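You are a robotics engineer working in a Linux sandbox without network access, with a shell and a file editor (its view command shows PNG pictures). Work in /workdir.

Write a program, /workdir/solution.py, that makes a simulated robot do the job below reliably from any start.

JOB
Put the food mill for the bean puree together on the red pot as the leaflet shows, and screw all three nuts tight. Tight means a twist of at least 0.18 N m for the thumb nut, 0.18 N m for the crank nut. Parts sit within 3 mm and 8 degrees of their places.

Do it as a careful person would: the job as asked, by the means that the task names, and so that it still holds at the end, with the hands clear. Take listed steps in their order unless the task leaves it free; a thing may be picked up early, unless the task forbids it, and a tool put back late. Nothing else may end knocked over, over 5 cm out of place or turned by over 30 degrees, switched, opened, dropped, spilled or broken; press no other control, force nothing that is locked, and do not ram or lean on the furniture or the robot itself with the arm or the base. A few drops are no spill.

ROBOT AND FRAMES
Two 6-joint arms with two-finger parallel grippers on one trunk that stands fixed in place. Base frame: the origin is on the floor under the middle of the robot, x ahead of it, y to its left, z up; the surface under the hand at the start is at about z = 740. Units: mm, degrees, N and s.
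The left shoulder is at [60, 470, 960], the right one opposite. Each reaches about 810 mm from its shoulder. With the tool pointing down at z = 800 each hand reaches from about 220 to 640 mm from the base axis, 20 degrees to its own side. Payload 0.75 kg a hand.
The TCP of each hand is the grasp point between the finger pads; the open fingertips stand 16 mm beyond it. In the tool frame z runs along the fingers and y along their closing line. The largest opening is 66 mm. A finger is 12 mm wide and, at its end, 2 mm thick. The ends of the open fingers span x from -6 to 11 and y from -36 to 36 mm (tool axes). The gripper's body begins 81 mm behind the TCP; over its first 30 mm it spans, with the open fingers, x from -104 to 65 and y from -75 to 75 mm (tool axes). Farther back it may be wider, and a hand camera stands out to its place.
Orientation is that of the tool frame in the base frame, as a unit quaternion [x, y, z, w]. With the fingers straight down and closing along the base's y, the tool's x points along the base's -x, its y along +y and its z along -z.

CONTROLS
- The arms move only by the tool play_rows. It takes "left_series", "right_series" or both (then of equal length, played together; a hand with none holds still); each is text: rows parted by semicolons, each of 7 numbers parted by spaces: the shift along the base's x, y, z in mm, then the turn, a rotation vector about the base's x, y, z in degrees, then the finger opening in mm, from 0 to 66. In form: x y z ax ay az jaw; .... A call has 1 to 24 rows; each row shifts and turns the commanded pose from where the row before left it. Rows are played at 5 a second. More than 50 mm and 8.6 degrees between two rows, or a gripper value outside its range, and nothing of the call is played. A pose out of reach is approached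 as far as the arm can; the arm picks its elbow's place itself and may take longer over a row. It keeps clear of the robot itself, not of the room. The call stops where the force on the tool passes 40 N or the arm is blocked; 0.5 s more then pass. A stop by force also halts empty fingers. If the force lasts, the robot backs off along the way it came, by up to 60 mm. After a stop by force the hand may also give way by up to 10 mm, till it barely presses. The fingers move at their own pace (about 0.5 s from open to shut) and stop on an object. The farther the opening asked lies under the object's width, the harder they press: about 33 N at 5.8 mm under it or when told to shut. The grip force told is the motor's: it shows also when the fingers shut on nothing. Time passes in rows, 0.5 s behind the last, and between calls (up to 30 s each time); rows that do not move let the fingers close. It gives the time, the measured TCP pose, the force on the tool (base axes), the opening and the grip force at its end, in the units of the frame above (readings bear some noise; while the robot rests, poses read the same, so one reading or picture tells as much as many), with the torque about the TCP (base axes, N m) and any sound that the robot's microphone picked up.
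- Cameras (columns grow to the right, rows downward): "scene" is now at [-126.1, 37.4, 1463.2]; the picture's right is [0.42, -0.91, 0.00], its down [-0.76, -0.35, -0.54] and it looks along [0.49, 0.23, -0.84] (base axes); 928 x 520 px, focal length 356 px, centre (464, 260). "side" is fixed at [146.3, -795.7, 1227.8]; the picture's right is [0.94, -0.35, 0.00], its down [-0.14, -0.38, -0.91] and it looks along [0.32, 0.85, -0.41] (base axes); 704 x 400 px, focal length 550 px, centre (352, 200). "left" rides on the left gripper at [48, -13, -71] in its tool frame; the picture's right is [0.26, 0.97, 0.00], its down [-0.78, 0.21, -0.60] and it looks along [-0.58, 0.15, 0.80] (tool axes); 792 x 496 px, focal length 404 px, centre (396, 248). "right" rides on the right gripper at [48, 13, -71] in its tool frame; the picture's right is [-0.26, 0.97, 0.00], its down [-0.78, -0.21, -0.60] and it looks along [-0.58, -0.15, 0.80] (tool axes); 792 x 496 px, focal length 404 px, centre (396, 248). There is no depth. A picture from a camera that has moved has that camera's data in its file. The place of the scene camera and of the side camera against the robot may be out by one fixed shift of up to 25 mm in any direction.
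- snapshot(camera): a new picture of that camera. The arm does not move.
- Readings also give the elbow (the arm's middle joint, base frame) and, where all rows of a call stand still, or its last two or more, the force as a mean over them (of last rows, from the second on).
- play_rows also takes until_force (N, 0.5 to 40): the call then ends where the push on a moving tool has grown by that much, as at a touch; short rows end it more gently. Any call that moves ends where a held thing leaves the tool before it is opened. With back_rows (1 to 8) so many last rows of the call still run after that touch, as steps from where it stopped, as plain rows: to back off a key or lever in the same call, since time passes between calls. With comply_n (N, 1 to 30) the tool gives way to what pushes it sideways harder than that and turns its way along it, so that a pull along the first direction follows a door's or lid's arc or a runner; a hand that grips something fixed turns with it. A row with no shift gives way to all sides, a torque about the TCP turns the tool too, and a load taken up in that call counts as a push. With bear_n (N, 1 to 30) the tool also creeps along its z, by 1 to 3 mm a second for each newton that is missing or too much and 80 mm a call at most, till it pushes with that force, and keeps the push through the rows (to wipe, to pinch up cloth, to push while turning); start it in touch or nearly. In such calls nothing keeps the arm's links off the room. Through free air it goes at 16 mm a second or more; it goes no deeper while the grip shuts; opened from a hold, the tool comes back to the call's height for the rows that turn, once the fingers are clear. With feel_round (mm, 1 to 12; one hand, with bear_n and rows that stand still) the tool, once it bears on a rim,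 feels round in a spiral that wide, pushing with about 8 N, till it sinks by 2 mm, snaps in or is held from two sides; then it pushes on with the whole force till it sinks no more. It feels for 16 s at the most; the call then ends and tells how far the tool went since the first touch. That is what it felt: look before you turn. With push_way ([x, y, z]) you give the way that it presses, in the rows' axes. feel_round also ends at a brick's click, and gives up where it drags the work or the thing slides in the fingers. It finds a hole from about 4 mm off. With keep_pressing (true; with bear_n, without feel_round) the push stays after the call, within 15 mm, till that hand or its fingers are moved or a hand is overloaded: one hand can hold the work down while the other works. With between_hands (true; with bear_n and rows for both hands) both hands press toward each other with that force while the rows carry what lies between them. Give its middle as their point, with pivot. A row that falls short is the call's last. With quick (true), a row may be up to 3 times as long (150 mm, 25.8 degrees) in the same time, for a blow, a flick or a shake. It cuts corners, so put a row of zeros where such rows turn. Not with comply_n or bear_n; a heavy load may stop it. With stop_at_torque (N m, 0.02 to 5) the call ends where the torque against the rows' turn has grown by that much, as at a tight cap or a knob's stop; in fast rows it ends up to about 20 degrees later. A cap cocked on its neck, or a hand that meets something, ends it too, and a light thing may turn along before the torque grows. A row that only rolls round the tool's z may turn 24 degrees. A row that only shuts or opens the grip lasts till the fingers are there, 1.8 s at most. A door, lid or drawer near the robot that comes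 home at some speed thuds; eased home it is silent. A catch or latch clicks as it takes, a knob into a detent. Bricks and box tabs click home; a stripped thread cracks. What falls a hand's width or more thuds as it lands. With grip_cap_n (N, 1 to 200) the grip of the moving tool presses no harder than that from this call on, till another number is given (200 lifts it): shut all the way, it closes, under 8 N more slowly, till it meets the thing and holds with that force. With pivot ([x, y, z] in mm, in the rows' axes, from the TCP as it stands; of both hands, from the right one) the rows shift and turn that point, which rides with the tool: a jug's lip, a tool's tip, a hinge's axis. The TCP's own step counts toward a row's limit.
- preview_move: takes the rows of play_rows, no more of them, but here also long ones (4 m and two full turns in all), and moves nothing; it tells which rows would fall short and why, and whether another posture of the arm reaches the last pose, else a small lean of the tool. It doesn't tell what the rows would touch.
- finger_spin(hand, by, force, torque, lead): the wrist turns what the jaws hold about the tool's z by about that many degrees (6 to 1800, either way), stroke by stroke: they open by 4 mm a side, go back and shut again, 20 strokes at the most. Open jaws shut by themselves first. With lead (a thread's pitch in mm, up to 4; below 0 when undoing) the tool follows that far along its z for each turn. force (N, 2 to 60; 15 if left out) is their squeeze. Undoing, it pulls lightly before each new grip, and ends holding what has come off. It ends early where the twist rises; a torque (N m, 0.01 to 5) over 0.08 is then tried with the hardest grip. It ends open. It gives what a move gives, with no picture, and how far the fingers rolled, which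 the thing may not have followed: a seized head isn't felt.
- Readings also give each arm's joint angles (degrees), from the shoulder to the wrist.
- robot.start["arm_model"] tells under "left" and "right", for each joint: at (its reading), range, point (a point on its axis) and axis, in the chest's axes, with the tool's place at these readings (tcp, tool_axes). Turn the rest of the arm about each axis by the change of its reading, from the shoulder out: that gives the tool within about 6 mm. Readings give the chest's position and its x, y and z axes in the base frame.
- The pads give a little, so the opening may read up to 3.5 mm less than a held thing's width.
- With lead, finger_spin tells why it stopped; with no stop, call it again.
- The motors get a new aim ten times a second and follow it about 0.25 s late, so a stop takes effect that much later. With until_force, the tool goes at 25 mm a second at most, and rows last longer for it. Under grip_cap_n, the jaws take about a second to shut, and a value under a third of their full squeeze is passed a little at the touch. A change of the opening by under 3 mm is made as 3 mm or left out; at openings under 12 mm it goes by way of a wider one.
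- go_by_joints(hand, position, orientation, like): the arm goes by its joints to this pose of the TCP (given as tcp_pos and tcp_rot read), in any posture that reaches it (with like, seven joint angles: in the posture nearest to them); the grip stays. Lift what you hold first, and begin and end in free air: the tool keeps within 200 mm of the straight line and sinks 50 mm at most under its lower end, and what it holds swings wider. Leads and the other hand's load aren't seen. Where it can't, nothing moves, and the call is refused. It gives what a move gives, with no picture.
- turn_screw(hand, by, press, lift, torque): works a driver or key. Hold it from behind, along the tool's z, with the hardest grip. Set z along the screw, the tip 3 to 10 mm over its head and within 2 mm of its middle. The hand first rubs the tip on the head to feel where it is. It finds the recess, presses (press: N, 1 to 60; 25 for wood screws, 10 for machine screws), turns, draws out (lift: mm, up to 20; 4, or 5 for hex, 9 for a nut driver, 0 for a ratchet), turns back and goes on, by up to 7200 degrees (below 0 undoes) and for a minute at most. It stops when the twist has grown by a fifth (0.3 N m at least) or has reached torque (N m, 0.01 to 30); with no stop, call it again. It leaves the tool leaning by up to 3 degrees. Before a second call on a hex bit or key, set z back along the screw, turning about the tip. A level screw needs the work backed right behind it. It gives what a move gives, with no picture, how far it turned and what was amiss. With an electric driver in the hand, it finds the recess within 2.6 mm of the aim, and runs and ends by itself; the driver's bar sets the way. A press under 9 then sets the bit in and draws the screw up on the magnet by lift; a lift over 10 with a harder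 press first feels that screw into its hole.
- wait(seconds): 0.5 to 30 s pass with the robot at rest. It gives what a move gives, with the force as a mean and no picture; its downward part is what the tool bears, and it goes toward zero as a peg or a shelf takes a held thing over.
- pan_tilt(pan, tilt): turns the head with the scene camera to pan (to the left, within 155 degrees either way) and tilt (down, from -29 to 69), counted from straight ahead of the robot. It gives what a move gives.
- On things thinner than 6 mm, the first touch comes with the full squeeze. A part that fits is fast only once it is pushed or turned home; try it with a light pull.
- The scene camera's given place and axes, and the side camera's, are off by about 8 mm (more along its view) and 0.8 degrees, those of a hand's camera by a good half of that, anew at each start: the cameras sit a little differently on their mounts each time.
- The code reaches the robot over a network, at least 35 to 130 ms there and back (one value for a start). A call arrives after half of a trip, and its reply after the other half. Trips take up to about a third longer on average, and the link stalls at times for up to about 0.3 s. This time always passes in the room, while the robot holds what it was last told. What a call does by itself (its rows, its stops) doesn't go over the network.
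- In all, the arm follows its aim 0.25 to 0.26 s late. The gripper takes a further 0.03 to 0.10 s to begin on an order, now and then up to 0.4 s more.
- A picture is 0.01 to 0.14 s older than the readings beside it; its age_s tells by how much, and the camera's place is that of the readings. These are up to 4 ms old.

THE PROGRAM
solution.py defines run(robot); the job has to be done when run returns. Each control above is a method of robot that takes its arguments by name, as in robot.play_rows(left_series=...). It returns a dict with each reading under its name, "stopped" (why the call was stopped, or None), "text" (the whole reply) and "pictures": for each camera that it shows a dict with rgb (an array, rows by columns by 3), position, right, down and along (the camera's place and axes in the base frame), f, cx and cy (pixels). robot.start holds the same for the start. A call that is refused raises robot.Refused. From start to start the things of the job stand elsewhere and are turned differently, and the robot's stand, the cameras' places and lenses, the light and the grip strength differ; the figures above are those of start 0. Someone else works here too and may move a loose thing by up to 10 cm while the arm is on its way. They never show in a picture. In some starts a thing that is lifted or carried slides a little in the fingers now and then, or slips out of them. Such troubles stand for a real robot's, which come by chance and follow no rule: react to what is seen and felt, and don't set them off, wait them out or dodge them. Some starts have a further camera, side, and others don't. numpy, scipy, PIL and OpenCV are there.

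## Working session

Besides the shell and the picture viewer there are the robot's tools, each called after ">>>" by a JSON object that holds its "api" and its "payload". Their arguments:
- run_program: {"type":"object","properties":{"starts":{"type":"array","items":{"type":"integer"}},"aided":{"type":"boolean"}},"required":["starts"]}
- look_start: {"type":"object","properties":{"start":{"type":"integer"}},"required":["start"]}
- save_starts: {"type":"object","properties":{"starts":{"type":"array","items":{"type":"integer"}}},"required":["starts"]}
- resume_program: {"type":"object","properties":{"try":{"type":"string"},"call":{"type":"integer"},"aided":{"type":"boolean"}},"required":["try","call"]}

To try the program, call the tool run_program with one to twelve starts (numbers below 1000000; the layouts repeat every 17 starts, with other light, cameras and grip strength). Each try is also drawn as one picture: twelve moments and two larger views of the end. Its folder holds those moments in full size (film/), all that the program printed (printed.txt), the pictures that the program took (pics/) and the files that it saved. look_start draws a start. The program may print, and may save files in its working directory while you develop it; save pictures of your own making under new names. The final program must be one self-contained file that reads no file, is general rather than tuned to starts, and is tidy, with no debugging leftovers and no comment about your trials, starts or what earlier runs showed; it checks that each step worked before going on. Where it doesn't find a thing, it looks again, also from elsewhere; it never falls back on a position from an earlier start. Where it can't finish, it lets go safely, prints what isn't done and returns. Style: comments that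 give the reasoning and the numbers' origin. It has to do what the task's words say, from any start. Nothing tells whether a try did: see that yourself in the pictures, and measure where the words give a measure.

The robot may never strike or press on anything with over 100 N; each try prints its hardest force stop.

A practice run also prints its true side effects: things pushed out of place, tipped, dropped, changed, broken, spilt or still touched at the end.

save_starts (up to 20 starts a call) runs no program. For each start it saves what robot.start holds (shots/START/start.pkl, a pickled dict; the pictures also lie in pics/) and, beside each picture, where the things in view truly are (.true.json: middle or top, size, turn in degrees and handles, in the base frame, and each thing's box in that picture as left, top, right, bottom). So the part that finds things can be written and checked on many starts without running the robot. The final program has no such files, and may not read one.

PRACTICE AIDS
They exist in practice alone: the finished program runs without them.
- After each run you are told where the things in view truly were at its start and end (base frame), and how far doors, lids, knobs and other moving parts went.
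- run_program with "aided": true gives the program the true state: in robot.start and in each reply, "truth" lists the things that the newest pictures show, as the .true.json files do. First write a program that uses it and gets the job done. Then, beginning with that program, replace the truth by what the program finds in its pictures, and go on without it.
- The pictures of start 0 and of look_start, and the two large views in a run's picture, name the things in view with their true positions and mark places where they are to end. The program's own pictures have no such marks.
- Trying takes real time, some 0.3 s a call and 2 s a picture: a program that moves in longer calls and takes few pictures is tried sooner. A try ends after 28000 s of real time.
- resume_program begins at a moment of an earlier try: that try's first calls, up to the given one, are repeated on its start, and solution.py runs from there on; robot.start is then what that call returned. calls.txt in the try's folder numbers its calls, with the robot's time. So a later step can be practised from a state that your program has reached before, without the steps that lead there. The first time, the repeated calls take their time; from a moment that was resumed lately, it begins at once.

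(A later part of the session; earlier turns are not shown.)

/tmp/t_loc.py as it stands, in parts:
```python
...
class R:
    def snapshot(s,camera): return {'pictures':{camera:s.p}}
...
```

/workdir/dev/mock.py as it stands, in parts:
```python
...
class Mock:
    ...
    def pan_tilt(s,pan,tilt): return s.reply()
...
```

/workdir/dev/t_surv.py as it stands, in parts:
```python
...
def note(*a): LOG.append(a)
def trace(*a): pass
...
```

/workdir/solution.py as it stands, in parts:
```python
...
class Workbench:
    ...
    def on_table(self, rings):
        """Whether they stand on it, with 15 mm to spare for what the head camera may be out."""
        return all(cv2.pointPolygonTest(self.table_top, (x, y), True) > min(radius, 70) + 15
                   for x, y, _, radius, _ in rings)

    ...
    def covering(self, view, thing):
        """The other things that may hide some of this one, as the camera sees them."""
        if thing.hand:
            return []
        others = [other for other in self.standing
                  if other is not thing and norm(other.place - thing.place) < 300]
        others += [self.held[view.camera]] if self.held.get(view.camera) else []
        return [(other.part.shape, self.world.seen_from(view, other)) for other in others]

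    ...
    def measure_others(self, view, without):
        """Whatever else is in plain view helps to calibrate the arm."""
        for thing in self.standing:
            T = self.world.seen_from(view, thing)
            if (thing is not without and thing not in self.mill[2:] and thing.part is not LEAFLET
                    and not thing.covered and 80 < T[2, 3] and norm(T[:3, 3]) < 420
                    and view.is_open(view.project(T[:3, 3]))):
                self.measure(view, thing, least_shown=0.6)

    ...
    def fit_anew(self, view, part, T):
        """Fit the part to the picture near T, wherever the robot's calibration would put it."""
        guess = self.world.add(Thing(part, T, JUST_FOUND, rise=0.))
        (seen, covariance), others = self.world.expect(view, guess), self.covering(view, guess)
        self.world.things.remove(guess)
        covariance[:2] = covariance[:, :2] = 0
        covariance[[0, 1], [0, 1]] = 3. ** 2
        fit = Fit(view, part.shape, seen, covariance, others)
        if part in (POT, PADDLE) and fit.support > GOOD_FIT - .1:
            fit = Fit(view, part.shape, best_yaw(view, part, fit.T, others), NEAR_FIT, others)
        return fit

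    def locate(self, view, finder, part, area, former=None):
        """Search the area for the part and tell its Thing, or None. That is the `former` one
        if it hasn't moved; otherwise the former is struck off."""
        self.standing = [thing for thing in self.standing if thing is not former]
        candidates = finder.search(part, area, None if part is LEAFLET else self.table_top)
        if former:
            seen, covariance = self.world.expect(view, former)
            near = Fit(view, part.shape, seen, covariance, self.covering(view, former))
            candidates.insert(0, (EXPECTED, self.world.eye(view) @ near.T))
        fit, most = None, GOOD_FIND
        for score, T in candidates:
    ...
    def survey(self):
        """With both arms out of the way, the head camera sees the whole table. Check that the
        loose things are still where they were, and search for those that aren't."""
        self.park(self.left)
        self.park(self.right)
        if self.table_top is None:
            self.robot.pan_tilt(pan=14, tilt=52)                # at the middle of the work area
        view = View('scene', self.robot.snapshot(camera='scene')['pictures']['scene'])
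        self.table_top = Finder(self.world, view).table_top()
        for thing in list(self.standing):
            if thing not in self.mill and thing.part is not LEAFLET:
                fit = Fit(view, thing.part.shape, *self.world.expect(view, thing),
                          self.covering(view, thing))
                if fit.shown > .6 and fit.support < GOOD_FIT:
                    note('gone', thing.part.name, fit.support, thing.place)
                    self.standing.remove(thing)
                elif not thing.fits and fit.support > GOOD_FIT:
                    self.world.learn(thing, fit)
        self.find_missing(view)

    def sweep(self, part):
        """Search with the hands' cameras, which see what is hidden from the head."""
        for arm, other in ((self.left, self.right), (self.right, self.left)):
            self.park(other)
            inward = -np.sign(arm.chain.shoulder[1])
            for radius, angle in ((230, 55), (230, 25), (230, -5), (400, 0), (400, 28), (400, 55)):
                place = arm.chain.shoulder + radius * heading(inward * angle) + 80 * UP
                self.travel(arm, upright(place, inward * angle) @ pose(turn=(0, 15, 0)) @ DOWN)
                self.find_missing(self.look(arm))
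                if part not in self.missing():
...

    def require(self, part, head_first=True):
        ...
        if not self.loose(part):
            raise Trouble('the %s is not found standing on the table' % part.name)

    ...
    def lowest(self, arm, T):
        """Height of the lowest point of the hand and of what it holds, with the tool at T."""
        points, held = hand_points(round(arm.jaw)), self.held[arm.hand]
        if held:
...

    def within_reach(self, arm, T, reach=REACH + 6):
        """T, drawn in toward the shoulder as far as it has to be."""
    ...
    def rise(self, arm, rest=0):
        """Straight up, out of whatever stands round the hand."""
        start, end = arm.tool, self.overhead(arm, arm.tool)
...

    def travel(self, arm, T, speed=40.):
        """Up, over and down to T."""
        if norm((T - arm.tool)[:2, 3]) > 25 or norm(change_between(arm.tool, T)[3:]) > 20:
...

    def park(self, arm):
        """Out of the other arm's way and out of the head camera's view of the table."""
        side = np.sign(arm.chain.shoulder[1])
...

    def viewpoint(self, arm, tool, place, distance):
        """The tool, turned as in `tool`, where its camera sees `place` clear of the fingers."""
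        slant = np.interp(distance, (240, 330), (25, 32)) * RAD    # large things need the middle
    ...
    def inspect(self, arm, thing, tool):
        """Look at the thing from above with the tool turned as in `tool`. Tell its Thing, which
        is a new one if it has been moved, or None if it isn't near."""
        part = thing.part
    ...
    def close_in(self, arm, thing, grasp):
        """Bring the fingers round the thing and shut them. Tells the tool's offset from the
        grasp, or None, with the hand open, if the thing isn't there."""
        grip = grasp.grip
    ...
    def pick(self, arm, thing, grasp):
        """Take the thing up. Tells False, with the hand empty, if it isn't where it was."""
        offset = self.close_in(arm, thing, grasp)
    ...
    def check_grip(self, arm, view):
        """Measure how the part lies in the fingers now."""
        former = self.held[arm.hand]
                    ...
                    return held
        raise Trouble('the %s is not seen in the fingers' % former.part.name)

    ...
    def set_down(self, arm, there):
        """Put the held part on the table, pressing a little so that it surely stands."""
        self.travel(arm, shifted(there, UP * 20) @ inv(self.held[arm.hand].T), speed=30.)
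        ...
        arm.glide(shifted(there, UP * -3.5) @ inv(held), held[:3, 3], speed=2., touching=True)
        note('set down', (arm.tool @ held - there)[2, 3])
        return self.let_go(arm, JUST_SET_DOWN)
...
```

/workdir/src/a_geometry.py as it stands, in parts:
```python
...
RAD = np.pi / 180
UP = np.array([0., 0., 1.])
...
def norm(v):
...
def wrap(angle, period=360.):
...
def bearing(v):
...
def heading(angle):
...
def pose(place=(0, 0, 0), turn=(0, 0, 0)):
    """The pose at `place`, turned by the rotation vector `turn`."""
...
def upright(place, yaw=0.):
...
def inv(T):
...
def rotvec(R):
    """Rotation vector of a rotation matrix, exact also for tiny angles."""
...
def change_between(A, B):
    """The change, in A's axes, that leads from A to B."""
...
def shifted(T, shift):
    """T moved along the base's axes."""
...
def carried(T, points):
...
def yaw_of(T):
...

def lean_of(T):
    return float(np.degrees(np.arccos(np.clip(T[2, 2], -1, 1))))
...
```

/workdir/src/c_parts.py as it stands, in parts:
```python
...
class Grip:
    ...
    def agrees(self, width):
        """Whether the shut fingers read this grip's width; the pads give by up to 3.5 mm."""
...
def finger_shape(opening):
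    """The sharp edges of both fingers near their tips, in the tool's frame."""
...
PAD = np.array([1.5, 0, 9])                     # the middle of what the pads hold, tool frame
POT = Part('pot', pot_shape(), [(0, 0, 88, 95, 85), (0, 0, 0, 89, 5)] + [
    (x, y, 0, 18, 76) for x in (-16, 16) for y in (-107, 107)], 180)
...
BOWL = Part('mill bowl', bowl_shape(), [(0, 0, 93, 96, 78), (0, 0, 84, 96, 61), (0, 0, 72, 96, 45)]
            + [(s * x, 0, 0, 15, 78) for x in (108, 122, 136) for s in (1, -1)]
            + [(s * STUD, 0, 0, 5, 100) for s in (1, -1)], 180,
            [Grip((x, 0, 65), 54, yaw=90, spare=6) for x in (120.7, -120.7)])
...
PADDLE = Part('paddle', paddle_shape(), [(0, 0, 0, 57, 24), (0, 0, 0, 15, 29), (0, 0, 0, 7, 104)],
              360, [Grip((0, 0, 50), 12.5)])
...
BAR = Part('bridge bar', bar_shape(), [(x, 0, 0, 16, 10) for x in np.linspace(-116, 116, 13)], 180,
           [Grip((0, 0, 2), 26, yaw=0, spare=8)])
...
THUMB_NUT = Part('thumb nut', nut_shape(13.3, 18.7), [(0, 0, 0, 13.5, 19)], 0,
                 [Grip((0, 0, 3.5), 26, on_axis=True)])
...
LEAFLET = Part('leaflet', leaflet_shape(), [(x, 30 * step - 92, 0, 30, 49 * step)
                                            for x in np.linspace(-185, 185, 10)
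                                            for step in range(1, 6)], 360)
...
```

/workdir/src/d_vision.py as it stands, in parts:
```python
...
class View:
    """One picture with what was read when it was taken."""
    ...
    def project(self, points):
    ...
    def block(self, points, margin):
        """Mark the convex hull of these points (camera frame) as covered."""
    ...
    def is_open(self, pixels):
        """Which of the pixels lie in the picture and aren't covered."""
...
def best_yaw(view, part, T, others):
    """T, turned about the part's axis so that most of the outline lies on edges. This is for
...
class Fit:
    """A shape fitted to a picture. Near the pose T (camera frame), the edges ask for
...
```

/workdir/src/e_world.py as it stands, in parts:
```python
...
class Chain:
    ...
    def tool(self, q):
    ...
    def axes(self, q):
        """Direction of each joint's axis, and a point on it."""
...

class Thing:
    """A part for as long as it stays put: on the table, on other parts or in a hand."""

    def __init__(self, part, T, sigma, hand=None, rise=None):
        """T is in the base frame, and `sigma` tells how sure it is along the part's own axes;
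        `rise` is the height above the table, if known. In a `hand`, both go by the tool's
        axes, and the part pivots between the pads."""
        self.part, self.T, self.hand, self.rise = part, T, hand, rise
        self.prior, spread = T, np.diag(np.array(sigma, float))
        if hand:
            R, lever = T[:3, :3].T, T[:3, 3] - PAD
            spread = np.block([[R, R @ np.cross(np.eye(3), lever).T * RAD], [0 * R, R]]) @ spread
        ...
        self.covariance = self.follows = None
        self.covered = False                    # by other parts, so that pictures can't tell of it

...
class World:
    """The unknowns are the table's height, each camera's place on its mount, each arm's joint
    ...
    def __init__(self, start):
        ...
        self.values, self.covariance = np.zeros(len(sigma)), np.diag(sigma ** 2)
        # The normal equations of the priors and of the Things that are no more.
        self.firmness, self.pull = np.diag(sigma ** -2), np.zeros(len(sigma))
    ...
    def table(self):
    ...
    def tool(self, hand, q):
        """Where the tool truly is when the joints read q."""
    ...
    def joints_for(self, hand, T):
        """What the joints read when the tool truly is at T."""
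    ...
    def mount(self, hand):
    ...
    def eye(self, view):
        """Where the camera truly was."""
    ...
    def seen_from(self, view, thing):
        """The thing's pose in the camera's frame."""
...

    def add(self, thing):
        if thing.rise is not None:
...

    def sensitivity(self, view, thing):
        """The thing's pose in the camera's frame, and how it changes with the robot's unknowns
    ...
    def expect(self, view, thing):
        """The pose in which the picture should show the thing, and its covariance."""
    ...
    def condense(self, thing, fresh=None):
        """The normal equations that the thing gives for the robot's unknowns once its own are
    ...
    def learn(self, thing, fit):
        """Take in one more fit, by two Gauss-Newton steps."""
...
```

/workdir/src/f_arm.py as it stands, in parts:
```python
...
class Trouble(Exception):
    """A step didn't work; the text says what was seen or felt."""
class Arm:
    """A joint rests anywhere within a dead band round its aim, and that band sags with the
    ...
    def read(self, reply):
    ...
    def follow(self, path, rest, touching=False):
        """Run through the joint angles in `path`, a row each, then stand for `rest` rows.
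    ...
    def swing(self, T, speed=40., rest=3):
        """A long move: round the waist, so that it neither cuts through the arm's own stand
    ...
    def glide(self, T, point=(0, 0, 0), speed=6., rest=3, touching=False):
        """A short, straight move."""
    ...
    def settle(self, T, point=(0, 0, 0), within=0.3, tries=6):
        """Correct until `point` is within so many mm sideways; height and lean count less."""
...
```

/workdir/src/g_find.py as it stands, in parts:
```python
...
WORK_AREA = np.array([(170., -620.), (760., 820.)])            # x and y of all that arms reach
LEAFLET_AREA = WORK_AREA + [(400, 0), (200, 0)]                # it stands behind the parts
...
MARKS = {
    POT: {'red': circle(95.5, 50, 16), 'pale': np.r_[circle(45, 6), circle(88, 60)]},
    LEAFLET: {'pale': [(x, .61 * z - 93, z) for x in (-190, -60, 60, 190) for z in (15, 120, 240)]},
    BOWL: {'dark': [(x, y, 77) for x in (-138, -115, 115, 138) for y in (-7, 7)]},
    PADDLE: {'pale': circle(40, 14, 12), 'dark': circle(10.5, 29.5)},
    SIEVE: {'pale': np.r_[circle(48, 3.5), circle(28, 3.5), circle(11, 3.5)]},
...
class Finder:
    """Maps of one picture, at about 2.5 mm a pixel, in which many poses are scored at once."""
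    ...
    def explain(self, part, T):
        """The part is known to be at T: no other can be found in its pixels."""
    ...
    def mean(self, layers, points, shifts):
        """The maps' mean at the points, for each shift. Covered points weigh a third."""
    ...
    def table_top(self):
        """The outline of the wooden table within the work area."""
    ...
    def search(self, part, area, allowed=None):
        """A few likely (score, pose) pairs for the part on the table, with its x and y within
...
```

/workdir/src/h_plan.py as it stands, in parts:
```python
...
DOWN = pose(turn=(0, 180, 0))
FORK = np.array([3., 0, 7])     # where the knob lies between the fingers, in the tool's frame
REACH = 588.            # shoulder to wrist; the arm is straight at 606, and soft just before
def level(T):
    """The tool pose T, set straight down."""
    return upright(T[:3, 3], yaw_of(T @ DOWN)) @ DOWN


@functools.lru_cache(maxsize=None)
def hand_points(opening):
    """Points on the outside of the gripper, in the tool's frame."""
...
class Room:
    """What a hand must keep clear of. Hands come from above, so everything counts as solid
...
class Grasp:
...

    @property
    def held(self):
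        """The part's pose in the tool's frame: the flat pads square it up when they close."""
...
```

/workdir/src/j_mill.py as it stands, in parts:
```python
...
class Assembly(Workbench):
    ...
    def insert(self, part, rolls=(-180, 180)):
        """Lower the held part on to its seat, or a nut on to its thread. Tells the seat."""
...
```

```bash
cd /workdir && tail -12 runs/020_start3/truth.txt && python - <<'EOF'
import re
p='/workdir/src/e_world.py'; s=open(p).read()
old=s[s.index('class Thing:'):s.index('    @property\n    def place(self):')]
new='''class Thing:
    """A part on the table, on other parts or in a hand, with the fits since it last moved."""

    def __init__(self, part, hand=None, rise=None):
        """`rise` is the height of its underside above the table, if that is known."""
        self.part, self.hand, self.rise = part, hand, rise
        self.T = self.prior = self.firmness = self.fits = None
        # Its covariance if the robot's unknowns were known, and how it follows them.
        self.covariance = self.follows = None

'''
s=s.replace(old,new)
old=s[s.index('    def add(self, thing):'):s.index('    def sensitivity(self')]
new='''    def assume(self, thing, T, sigma):
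        """Start afresh with the thing at T in the base frame; `sigma` tells how sure that is
        along the part's own axes. In a hand, both go by the tool's axes, and the part pivots
        between the pads."""
        if thing in self.things:
            self.forget(thing)
        if thing.rise is not None:
            T = shifted(T, UP * (self.table + thing.rise - T[2, 3]))
        spread = np.diag(np.array(sigma, float))
        if thing.hand:
            R, lever = T[:3, :3].T, T[:3, 3] - PAD
            spread = np.block([[R, R @ np.cross(np.eye(3), lever).T * RAD], [0 * R, R]]) @ spread
        thing.T, thing.prior, thing.fits = T, T, []
        thing.firmness = np.linalg.inv(spread @ spread.T)
        self.things.append(thing)
        self.condense(thing)
        return thing

    def forget(self, thing):
        """Keep just what the thing's fits tell about the robot."""
        H, g, _ = self.condense(thing)
        self.firmness, self.pull = self.firmness + H, self.pull + g + H @ self.values
        self.things.remove(thing)

'''
s=s.replace(old,new)
s=s.replace("# The normal equations of the priors and of the Things that are no more.","# The normal equations of the priors and of the forgotten fits.")
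open(p,'w').write(s)
p='/workdir/src/a_geometry.py'; s=open(p).read()
s=s.replace('''def lean_of(T):''','''def righted(T):
    return upright(T[:3, 3], yaw_of(T))


def lean_of(T):''')
open(p,'w').write(s)
p='/workdir/src/h_plan.py'; s=open(p).read()
s=s.replace("FORK = np.array([3., 0, 7])","FORK = np.array([3., 0, 2])")
s=s.replace("    return upright(T[:3, 3], yaw_of(T @ DOWN)) @ DOWN","    return righted(T @ DOWN) @ DOWN")
open(p,'w').write(s)
EOF
cat > src/i_hands.py <<'EOF'


# ----------------------------------------------------------------------------------------
# Keeping track of the things with the cameras.
# ----------------------------------------------------------------------------------------

# How well a pose is known before a picture is taken: mm along x, y, z, then degrees.
JUST_FOUND = (30, 30, .2, .1, .1, 7)
JUST_SET_DOWN = (2.5, 2.5, .2, .1, .1, 4)
NUDGED = (9, 9, 2, .5, .5, 8)
ASKEW = (4, 4, 5, 5, 5, 8)
JUST_GRIPPED = (1.2, .3, .8, .7, 2, 1)
SLID_IN_GRIP = (5, 1, 5, 4, 9, 5)
NEAR_FIT = np.diag([1, 1, 1, .1, .1, 2.])       # the covariance for fitting once more

GOOD_FIT = 0.42         # share of an outline on edges: 0.5 to 0.9 if true, 0.2 by chance
GOOD_FIND = 0.12        # that share times the Finder's score, which is 0.3 or more if true
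EXPECTED = 0.35         # stands in for the Finder's score where a thing is thought to be

# Convex hulls round a finger, its root and its slide, in the tool's frame with y from the pad.
FINGER_HULLS = (
    [(7.8, 0, 16.2), (-1.8, 0, 16.2), (7.8, 2.5, 16.2), (-24, 6, -45), (-24, 29, -45),
     (20.5, 29, -45), (20.5, 4, -45)],
    [(18, 3, -28), (18, 24, -26), (31, 4, -46), (31, 32, -46), (-24, 6, -45), (-24, 32, -45)],
    [(x, y, z) for x, z in ((-24, -46), (15, -52), (15, -62)) for y in (0, 38)])


class Watch:
    def __init__(self, robot):
        self.robot, self.world = robot, World(robot.start)
        self.left, self.right = (Arm(robot, self.world, hand) for hand in ('left', 'right'))
        self.standing = []                      # the Things on the table and in the mill
        self.mill = []                          # of these, the pot and what is seated on it
        self.held = {'left': None, 'right': None}
        self.fingers = {hand: self.world.assume(Thing(None, hand), np.eye(4), [.1] * 6)
                        for hand in self.held}
        self.refuted = []                       # where a close look didn't bear out a find
        self.head_view = self.table_top = None

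    def room(self, *without, reserved=(), spare=0.):
        things = [thing for thing in self.standing if thing not in without]
        return Room(self.world, things, reserved, spare)

    def loose(self, part):
        return [thing for thing in self.standing if thing.part is part and thing not in self.mill]

    def missing(self):
        known = [thing.part for thing in [*self.standing, *self.held.values()] if thing]
        return [part for part in MARKS
                for _ in range((2 if part is THUMB_NUT else 1) - known.count(part))]

    def on_table(self, rings):
        """Whether they stand on it, with 15 mm to spare for what the head camera may be out."""
        return all(cv2.pointPolygonTest(self.table_top, (x, y), True) > min(radius, 70) + 15
                   for x, y, _, radius, _ in rings)

    def stand(self, part, T, sigma, rise=0.):
        self.standing.append(self.world.assume(Thing(part, rise=rise), righted(T), sigma))
        return self.standing[-1]

    def look(self, arm):
        """A hand camera's picture, with the fingers marked as covering it."""
        view, fingers = arm.look(), self.fingers[arm.hand]
        for thing in list(self.world.things):
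            if thing not in (*self.standing, *self.held.values(), *self.fingers.values()):
                self.world.forget(thing)
        if arm.width > 60 and len(fingers.fits) < 6:            # they tell where the camera sits
            fit = Fit(view, finger_shape(arm.width), *self.world.expect(view, fingers))
            if fit.support > GOOD_FIT:
                self.world.learn(fingers, fit)
        for hull in FINGER_HULLS:
            for side in (1, -1):
                points = (np.array(hull) + (0, arm.width / 2, 0)) * (1, side, 1)
                view.block(carried(inv(self.world.mount(arm.hand)), points), 3)
        return view

    def covering(self, view, thing):
        """The other things that may hide some of this one, as the camera sees them."""
        if thing.hand:
            return []
        others = [other for other in self.standing
                  if other is not thing and norm(other.place - thing.place) < 300]
        others += [self.held[view.camera]] if self.held.get(view.camera) else []
        return [(other.part.shape, self.world.seen_from(view, other)) for other in others]

    def fit(self, view, thing):
        return Fit(view, thing.part.shape, *self.world.expect(view, thing),
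                   self.covering(view, thing))

    def measure(self, view, thing, least_shown=0.12):
        """Learn from the picture and tell True if it shows the thing about where it is thought
        to be. Tell False if it shows that the thing isn't there, None if it leaves that open."""
        fit = self.fit(view, thing)
        trace(self, view, thing, fit, fit.support > GOOD_FIT and fit.shown > least_shown)
        if fit.support > GOOD_FIT and fit.shown > least_shown:
            self.world.learn(thing, fit)
            return True
        return False if fit.support < .28 and fit.shown > .3 else None

    def confirm(self, view, thing, sigma):
        """Measure the thing; if need be, allow for its having moved by `sigma`."""
        if self.measure(view, thing):
            return True
        return self.measure(view, self.world.assume(thing, thing.T, sigma))

    def measure_others(self, view, without):
        """Whatever else is in plain view helps to calibrate the arm."""
        for thing in self.standing:
            T = self.world.seen_from(view, thing)
            if (thing is not without and thing not in self.mill[2:] and thing.part is not LEAFLET
                    and 80 < T[2, 3] and norm(T[:3, 3]) < 420
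                    and view.is_open(view.project(T[:3, 3]))):
                self.measure(view, thing, least_shown=0.6)

    def finder(self, view, without=None):
        finder = Finder(self.world, view)
        for thing in self.standing + (self.refuted if view is self.head_view else []):
            if thing is not without:
                finder.explain(thing.part, thing.T)
        return finder

    def fit_anew(self, view, part, T):
        """Fit the part to the picture near T, wherever the robot's calibration would put it."""
        guess = self.world.assume(Thing(part, rise=0.), righted(T), JUST_FOUND)
        (seen, covariance), others = self.world.expect(view, guess), self.covering(view, guess)
        self.world.things.remove(guess)
        covariance[:2] = covariance[:, :2] = 0
        covariance[[0, 1], [0, 1]] = 5. ** 2    # the step of the Finder's grid
        fit = Fit(view, part.shape, seen, covariance, others)
        if fit.support < .65:
            fit = max(fit, Fit(view, part.shape, fit.T, covariance, others), key=lambda f: f.support)
        if part in (POT, PADDLE) and fit.support > GOOD_FIT - .1:
            fit = Fit(view, part.shape, best_yaw(view, part, fit.T, others), NEAR_FIT, others)
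        return fit

    def locate(self, view, finder, part, area, former=None):
        """Search the area for the part and tell its Thing, or None. That is the `former` one
        if it hasn't moved; otherwise the former is struck off."""
        self.standing = [thing for thing in self.standing if thing is not former]
        candidates = finder.search(part, area, None if part is LEAFLET else self.table_top)
        if former:
            candidates.insert(0, (EXPECTED, self.world.eye(view) @ self.fit(view, former).T))
        fit, most = None, GOOD_FIND
        for score, T in candidates:
            if score > most:
                other = self.fit_anew(view, part, T)
                worth = score * other.support * min(1.5 * other.shown, 1)
                if other.support > GOOD_FIT + .06 and worth > most:
                    fit, most = other, worth
        if fit is None:
            return None
        thing = None
        if former:
            seen, covariance = self.world.expect(view, former)
            off = yaw_of(inv(seen) @ fit.T)
            same = fit.T @ upright((0, 0, 0), wrap(off, part.period or 1e-3) - off)
            change = change_between(seen, same)
            if change @ np.linalg.solve(covariance + np.eye(6), change) < 30:
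                thing = former
                fit = Fit(view, part.shape, same, NEAR_FIT, self.covering(view, former))
                self.standing.append(former)
        thing = thing or self.stand(part, self.world.eye(view) @ fit.T, JUST_FOUND)
        trace(self, view, thing, fit, True)
        self.world.learn(thing, fit)
        if thing is not former: note('found', part.name, 'worth', most, thing.place, yaw_of(thing.T), former and former.place)
        return thing

    def find_missing(self, view):
        if not self.missing():
            return
        finder = self.finder(view)
        for part in self.missing():
            thing = self.locate(view, finder, part, LEAFLET_AREA if part is LEAFLET else WORK_AREA)
            if thing:
                finder.explain(part, thing.T)

    def watch_table(self):
        """Check with the head camera that the loose things are still where they were, and search
        for those that aren't. What isn't found elsewhere is left for a close look to settle."""
        view = View('scene', self.robot.snapshot(camera='scene')['pictures']['scene'])
        self.head_view, self.table_top = view, Finder(self.world, view).table_top()
        for thing in list(self.standing):
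            if thing.rise == 0 and thing not in self.mill and thing.part is not LEAFLET:
                fit = self.fit(view, thing)
                if fit.shown > .6 and fit.support < GOOD_FIT:
                    note('doubt', thing.part.name, fit.support, thing.place)
                    if not self.locate(view, self.finder(view, thing), thing.part, WORK_AREA, thing):
                        self.standing.append(thing)
                elif fit.support > GOOD_FIT and not thing.fits:
                    self.world.learn(thing, fit)
        self.find_missing(view)


# ----------------------------------------------------------------------------------------
# Going about the table, picking things up and setting them down.
# ----------------------------------------------------------------------------------------

class Workbench(Watch):
    def __init__(self, robot):
        super().__init__(robot)
        self.taken_from = None                  # the pose that the held part had

    def lowest(self, arm, T):
        """Height of the lowest point of the hand and of what it holds, with the tool at T."""
        points, held = hand_points(round(arm.jaw)), self.held[arm.hand]
        if held:
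            rings = held.part.bodies
            points = np.vstack([points] + [carried(held.T, rings[:, :3] * (1, 1, 0) + np.outer(
                rings[:, 3], heading(a))) for a in range(0, 360, 90)])
        return carried(T, points)[:, 2].min()

    def overhead(self, arm, T):
        """T, raised till hand and load pass over every part; the paddle is the tallest."""
        top = max([self.world.table + PADDLE.height] + [
            thing.place[2] + thing.part.height for thing in self.standing if thing.rise != 0])
        return within_reach(arm.chain, shifted(T, UP * max(top + 22 - self.lowest(arm, T), 0)))

    def rise(self, arm, rest=0):
        """Straight up, out of whatever stands round the hand."""
        start, end = arm.tool, self.overhead(arm, arm.tool)
        height = end[2, 3] - start[2, 3]
        if height > 8:
            steps = np.unique(np.minimum(np.cumsum([3, 7, 14] + [24] * 12), height))
            arm.follow([self.world.joints_for(arm.hand, within_reach(
                arm.chain, shifted(start, UP * step))) for step in steps], rest)

    def travel(self, arm, T, speed=40.):
        """Up, over and down to T."""
        if norm((T - arm.tool)[:2, 3]) > 25 or norm(change_between(arm.tool, T)[3:]) > 20:
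            self.rise(arm)
            over = self.overhead(arm, T)
            if over[2, 3] < T[2, 3] + 5:
                return arm.swing(T, speed)
            arm.swing(over, speed, rest=1)
        arm.glide(T, speed=20.)

    def park(self, arm):
        """Out of the other arm's way and out of the head camera's view of the table."""
        side = np.sign(arm.chain.shoulder[1])
        place = arm.chain.shoulder + 250 * heading(side * 35) + 30 * UP
        if norm(arm.tool[:3, 3] - place) > 30:
            self.travel(arm, upright(place, side * 35) @ DOWN)

    def viewpoint(self, arm, tool, place, distance):
        """The tool, turned as in `tool`, where its camera sees `place` clear of the fingers."""
        slant = np.interp(distance, (240, 330), (25, 32)) * RAD    # large things need the middle
        direction = np.array([-np.sin(slant), 0, np.cos(slant)])
        spot = self.world.mount(arm.hand)[:3, 3] * (1, 0, 1) + distance * direction
        return self.overhead(arm, shifted(tool, place - carried(tool, spot)))

    def survey(self):
        """With both arms out of the way, the head camera sees the whole table."""
        self.park(self.left)
        self.park(self.right)
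        if self.head_view is None:
            self.robot.pan_tilt(pan=14, tilt=52)                # at the middle of the work area
        self.watch_table()

    def sweep(self, part):
        """Search with the hands' cameras, which see what is hidden from the head."""
        for arm in (self.left, self.right):
            inward = -np.sign(arm.chain.shoulder[1])
            for radius, angle in ((230, 55), (230, 25), (230, -5), (400, 0), (400, 28), (400, 55)):
                if part in self.missing():
                    place = arm.chain.shoulder + radius * heading(inward * angle) + 80 * UP
                    self.travel(arm, upright(place, inward * angle) @ pose(turn=(0, 15, 0)) @ DOWN)
                    self.find_missing(self.look(arm))
            self.park(arm)

    def require(self, part):
        """Look over the table, and tell the loose Thing of this kind that is handiest."""
        self.survey()
        if not self.loose(part):
            self.sweep(part)
        if not self.loose(part):
            raise Trouble('the %s is not found standing on the table' % part.name)
        return min(self.loose(part), key=lambda thing: (
            thing.rise == 0, norm(thing.place - self.left.chain.shoulder)))

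    def inspect(self, arm, thing, tool):
        """Look at the thing from above with the tool turned as in `tool`. Tell its Thing, which
        is a new one if it has been moved, or None if it isn't near."""
        part = thing.part
        middle = carried(thing.T, np.r_[part.bodies[:, :2].mean(0), part.height / 2])
        self.park(self.right if arm is self.left else self.left)
        self.travel(arm, self.viewpoint(arm, tool, middle, 330 if part in (POT, BOWL, BAR) else 240))
        view = self.look(arm)
        if thing.rise is None:                  # it lies in the mill, but not as it should
            if self.confirm(view, thing, ASKEW):
                return thing
            return self.standing.remove(thing)
        # Someone may have moved it by up to 100 mm.
        area = thing.place[:2] + np.array([[-125], [125]])
        found = self.locate(view, self.finder(view, thing), part, area, thing)
        if found is None:
            note('refuted', part.name, thing.place)
            return self.refuted.append(thing)
        self.measure_others(view, found)
        self.table_top = Finder(self.world, self.head_view).table_top()    # better calibrated now
        return found

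    def close_in(self, arm, thing, grasp):
        """Bring the fingers round the thing and shut them. Tells the tool's offset from the
        grasp, or None, with the hand open and raised, if the thing isn't there."""
        def above(height):
            return within_reach(arm.chain, shifted(thing.T @ grasp.G, UP * height))

        grip, offset = grasp.grip, None
        self.travel(arm, above(45))
        if self.confirm(self.look(arm), thing, NUDGED):
            arm.jaw = grip.opening
            arm.glide(above(18), PAD, speed=10.)
            arm.settle(above(18), PAD, within=1.6, tries=3)
            arm.glide(above(5), PAD)
            if self.measure(self.look(arm), thing) is not False:
                arm.glide(above(0), PAD, speed=2.5, touching=True)
                arm.settle(above(0), PAD, within=1.2, tries=2)
                offset = change_between(thing.T @ grasp.G, arm.tool)[:3] * (1, 0, 1)
                arm.grip(0)
                note('gripped', thing.part.name, arm.width, offset)
                if grip.agrees(arm.width):
                    return offset
        self.withdraw(arm, grip.opening)
        self.world.assume(thing, thing.T, NUDGED)
        return None

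    def withdraw(self, arm, opening):
        """Open no wider than there is room for, and go up."""
        arm.grip(opening)
        self.rise(arm)
        arm.jaw = arm.OPEN

    def pick(self, arm, thing, grasp):
        """Take the thing up. Tells False, with the hand empty, if it isn't where it was."""
        offset = self.close_in(arm, thing, grasp)
        if offset is None:
            return False
        if thing.rise == 0:
            self.taken_from = thing.T
        self.standing.remove(thing)
        self.held[arm.hand] = self.world.assume(Thing(thing.part, arm.hand),
                                                shifted(grasp.held, -offset), JUST_GRIPPED)
        self.rise(arm, rest=2)
        self.check_grip(arm, self.look(arm))
        return True

    def holds(self, arm):
        held = self.held[arm.hand]
        return held is not None and any(grip.agrees(arm.width) for grip in held.part.grips)

    def check_grip(self, arm, view):
        """Measure how the part lies in the fingers now."""
        held = self.held[arm.hand]
        note('  in hand was', inv(held.T)[:3, 3], rotvec(inv(held.T @ DOWN)[:3, :3]))
        self.world.assume(held, held.T, JUST_GRIPPED)
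        if not (self.holds(arm) and self.confirm(view, held, SLID_IN_GRIP)):
            raise Trouble('the %s is not seen in the fingers' % held.part.name)
        return held

    def let_go(self, arm, sigma, rise=0.):
        held, self.held[arm.hand] = self.held[arm.hand], None
        thing = self.stand(held.part, arm.tool @ held.T, sigma, rise)
        self.withdraw(arm, arm.width + 18)
        return thing

    def set_down(self, arm, there, by_sight=True):
        """Put the held part on the table, pressing a little so that it surely stands."""
        held = self.held[arm.hand]
        self.travel(arm, shifted(there, UP * 20) @ inv(held.T), speed=30.)
        if by_sight:
            self.check_grip(arm, self.look(arm))
        arm.glide(shifted(there, UP * 6) @ inv(held.T), held.place)
        arm.glide(shifted(there, UP * -3.5) @ inv(held.T), held.place, speed=2., touching=True)
        note('set down', (arm.tool @ held.T - there)[2, 3])
        self.let_go(arm, JUST_SET_DOWN if by_sight else NUDGED)
EOF
python - <<'EOF'
p='/workdir/src/h_plan.py'; s=open(p).read()
s=s.replace('''@functools.lru_cache(maxsize=None)
def hand_points''','''def within_reach(chain, T):
    """The tool pose T, drawn in toward the shoulder as far as it has to be."""
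    wrist = T[:3, 3] - chain.hand * T[:3, 2] - chain.shoulder
    farthest = np.sqrt(max((REACH + 6) ** 2 - wrist[2] ** 2, 0))
    return shifted(T, -heading(bearing(wrist)) * max(norm(wrist[:2]) - farthest, 0))


@functools.lru_cache(maxsize=None)
def hand_points''')
open(p,'w').write(s)
EOF
```

```text
670 thumb nut [447.0, 93.0, 864.0] yaw 112.0 tilt 0 [855.0, 874.0]
670 crank nut [486.0, 198.0, 876.0] yaw -55.0 tilt 1 [865.0, 887.0]
671 enamel pot [486.0, 200.0, 782.0] yaw -105.0 tilt 0 [740.0, 825.0]
671 mill bowl [485.0, 200.0, 817.0] yaw 71.0 tilt 0 [767.0, 867.0]
671 sieve disc [486.0, 199.0, 779.0] yaw -116.0 tilt 0 [770.0, 789.0]
671 mill paddle [486.0, 199.0, 825.0] yaw -144.0 tilt 1 [773.0, 878.0]
671 spacer bush [486.0, 198.0, 824.0] yaw 35.0 tilt 1 [803.0, 844.0]
671 bridge bar [485.0, 199.0, 850.0] yaw 71.0 tilt 0 [845.0, 855.0]
671 crank [462.0, 175.0, 879.0] yaw -136.0 tilt 1 [855.0, 902.0]
671 thumb nut [522.0, 306.0, 864.0] yaw -53.0 tilt 0 [855.0, 874.0]
671 thumb nut [447.0, 93.0, 864.0] yaw 112.0 tilt 0 [855.0, 874.0]
671 crank nut [486.0, 198.0, 876.0] yaw -55.0 tilt 1 [865.0, 887.0]
```

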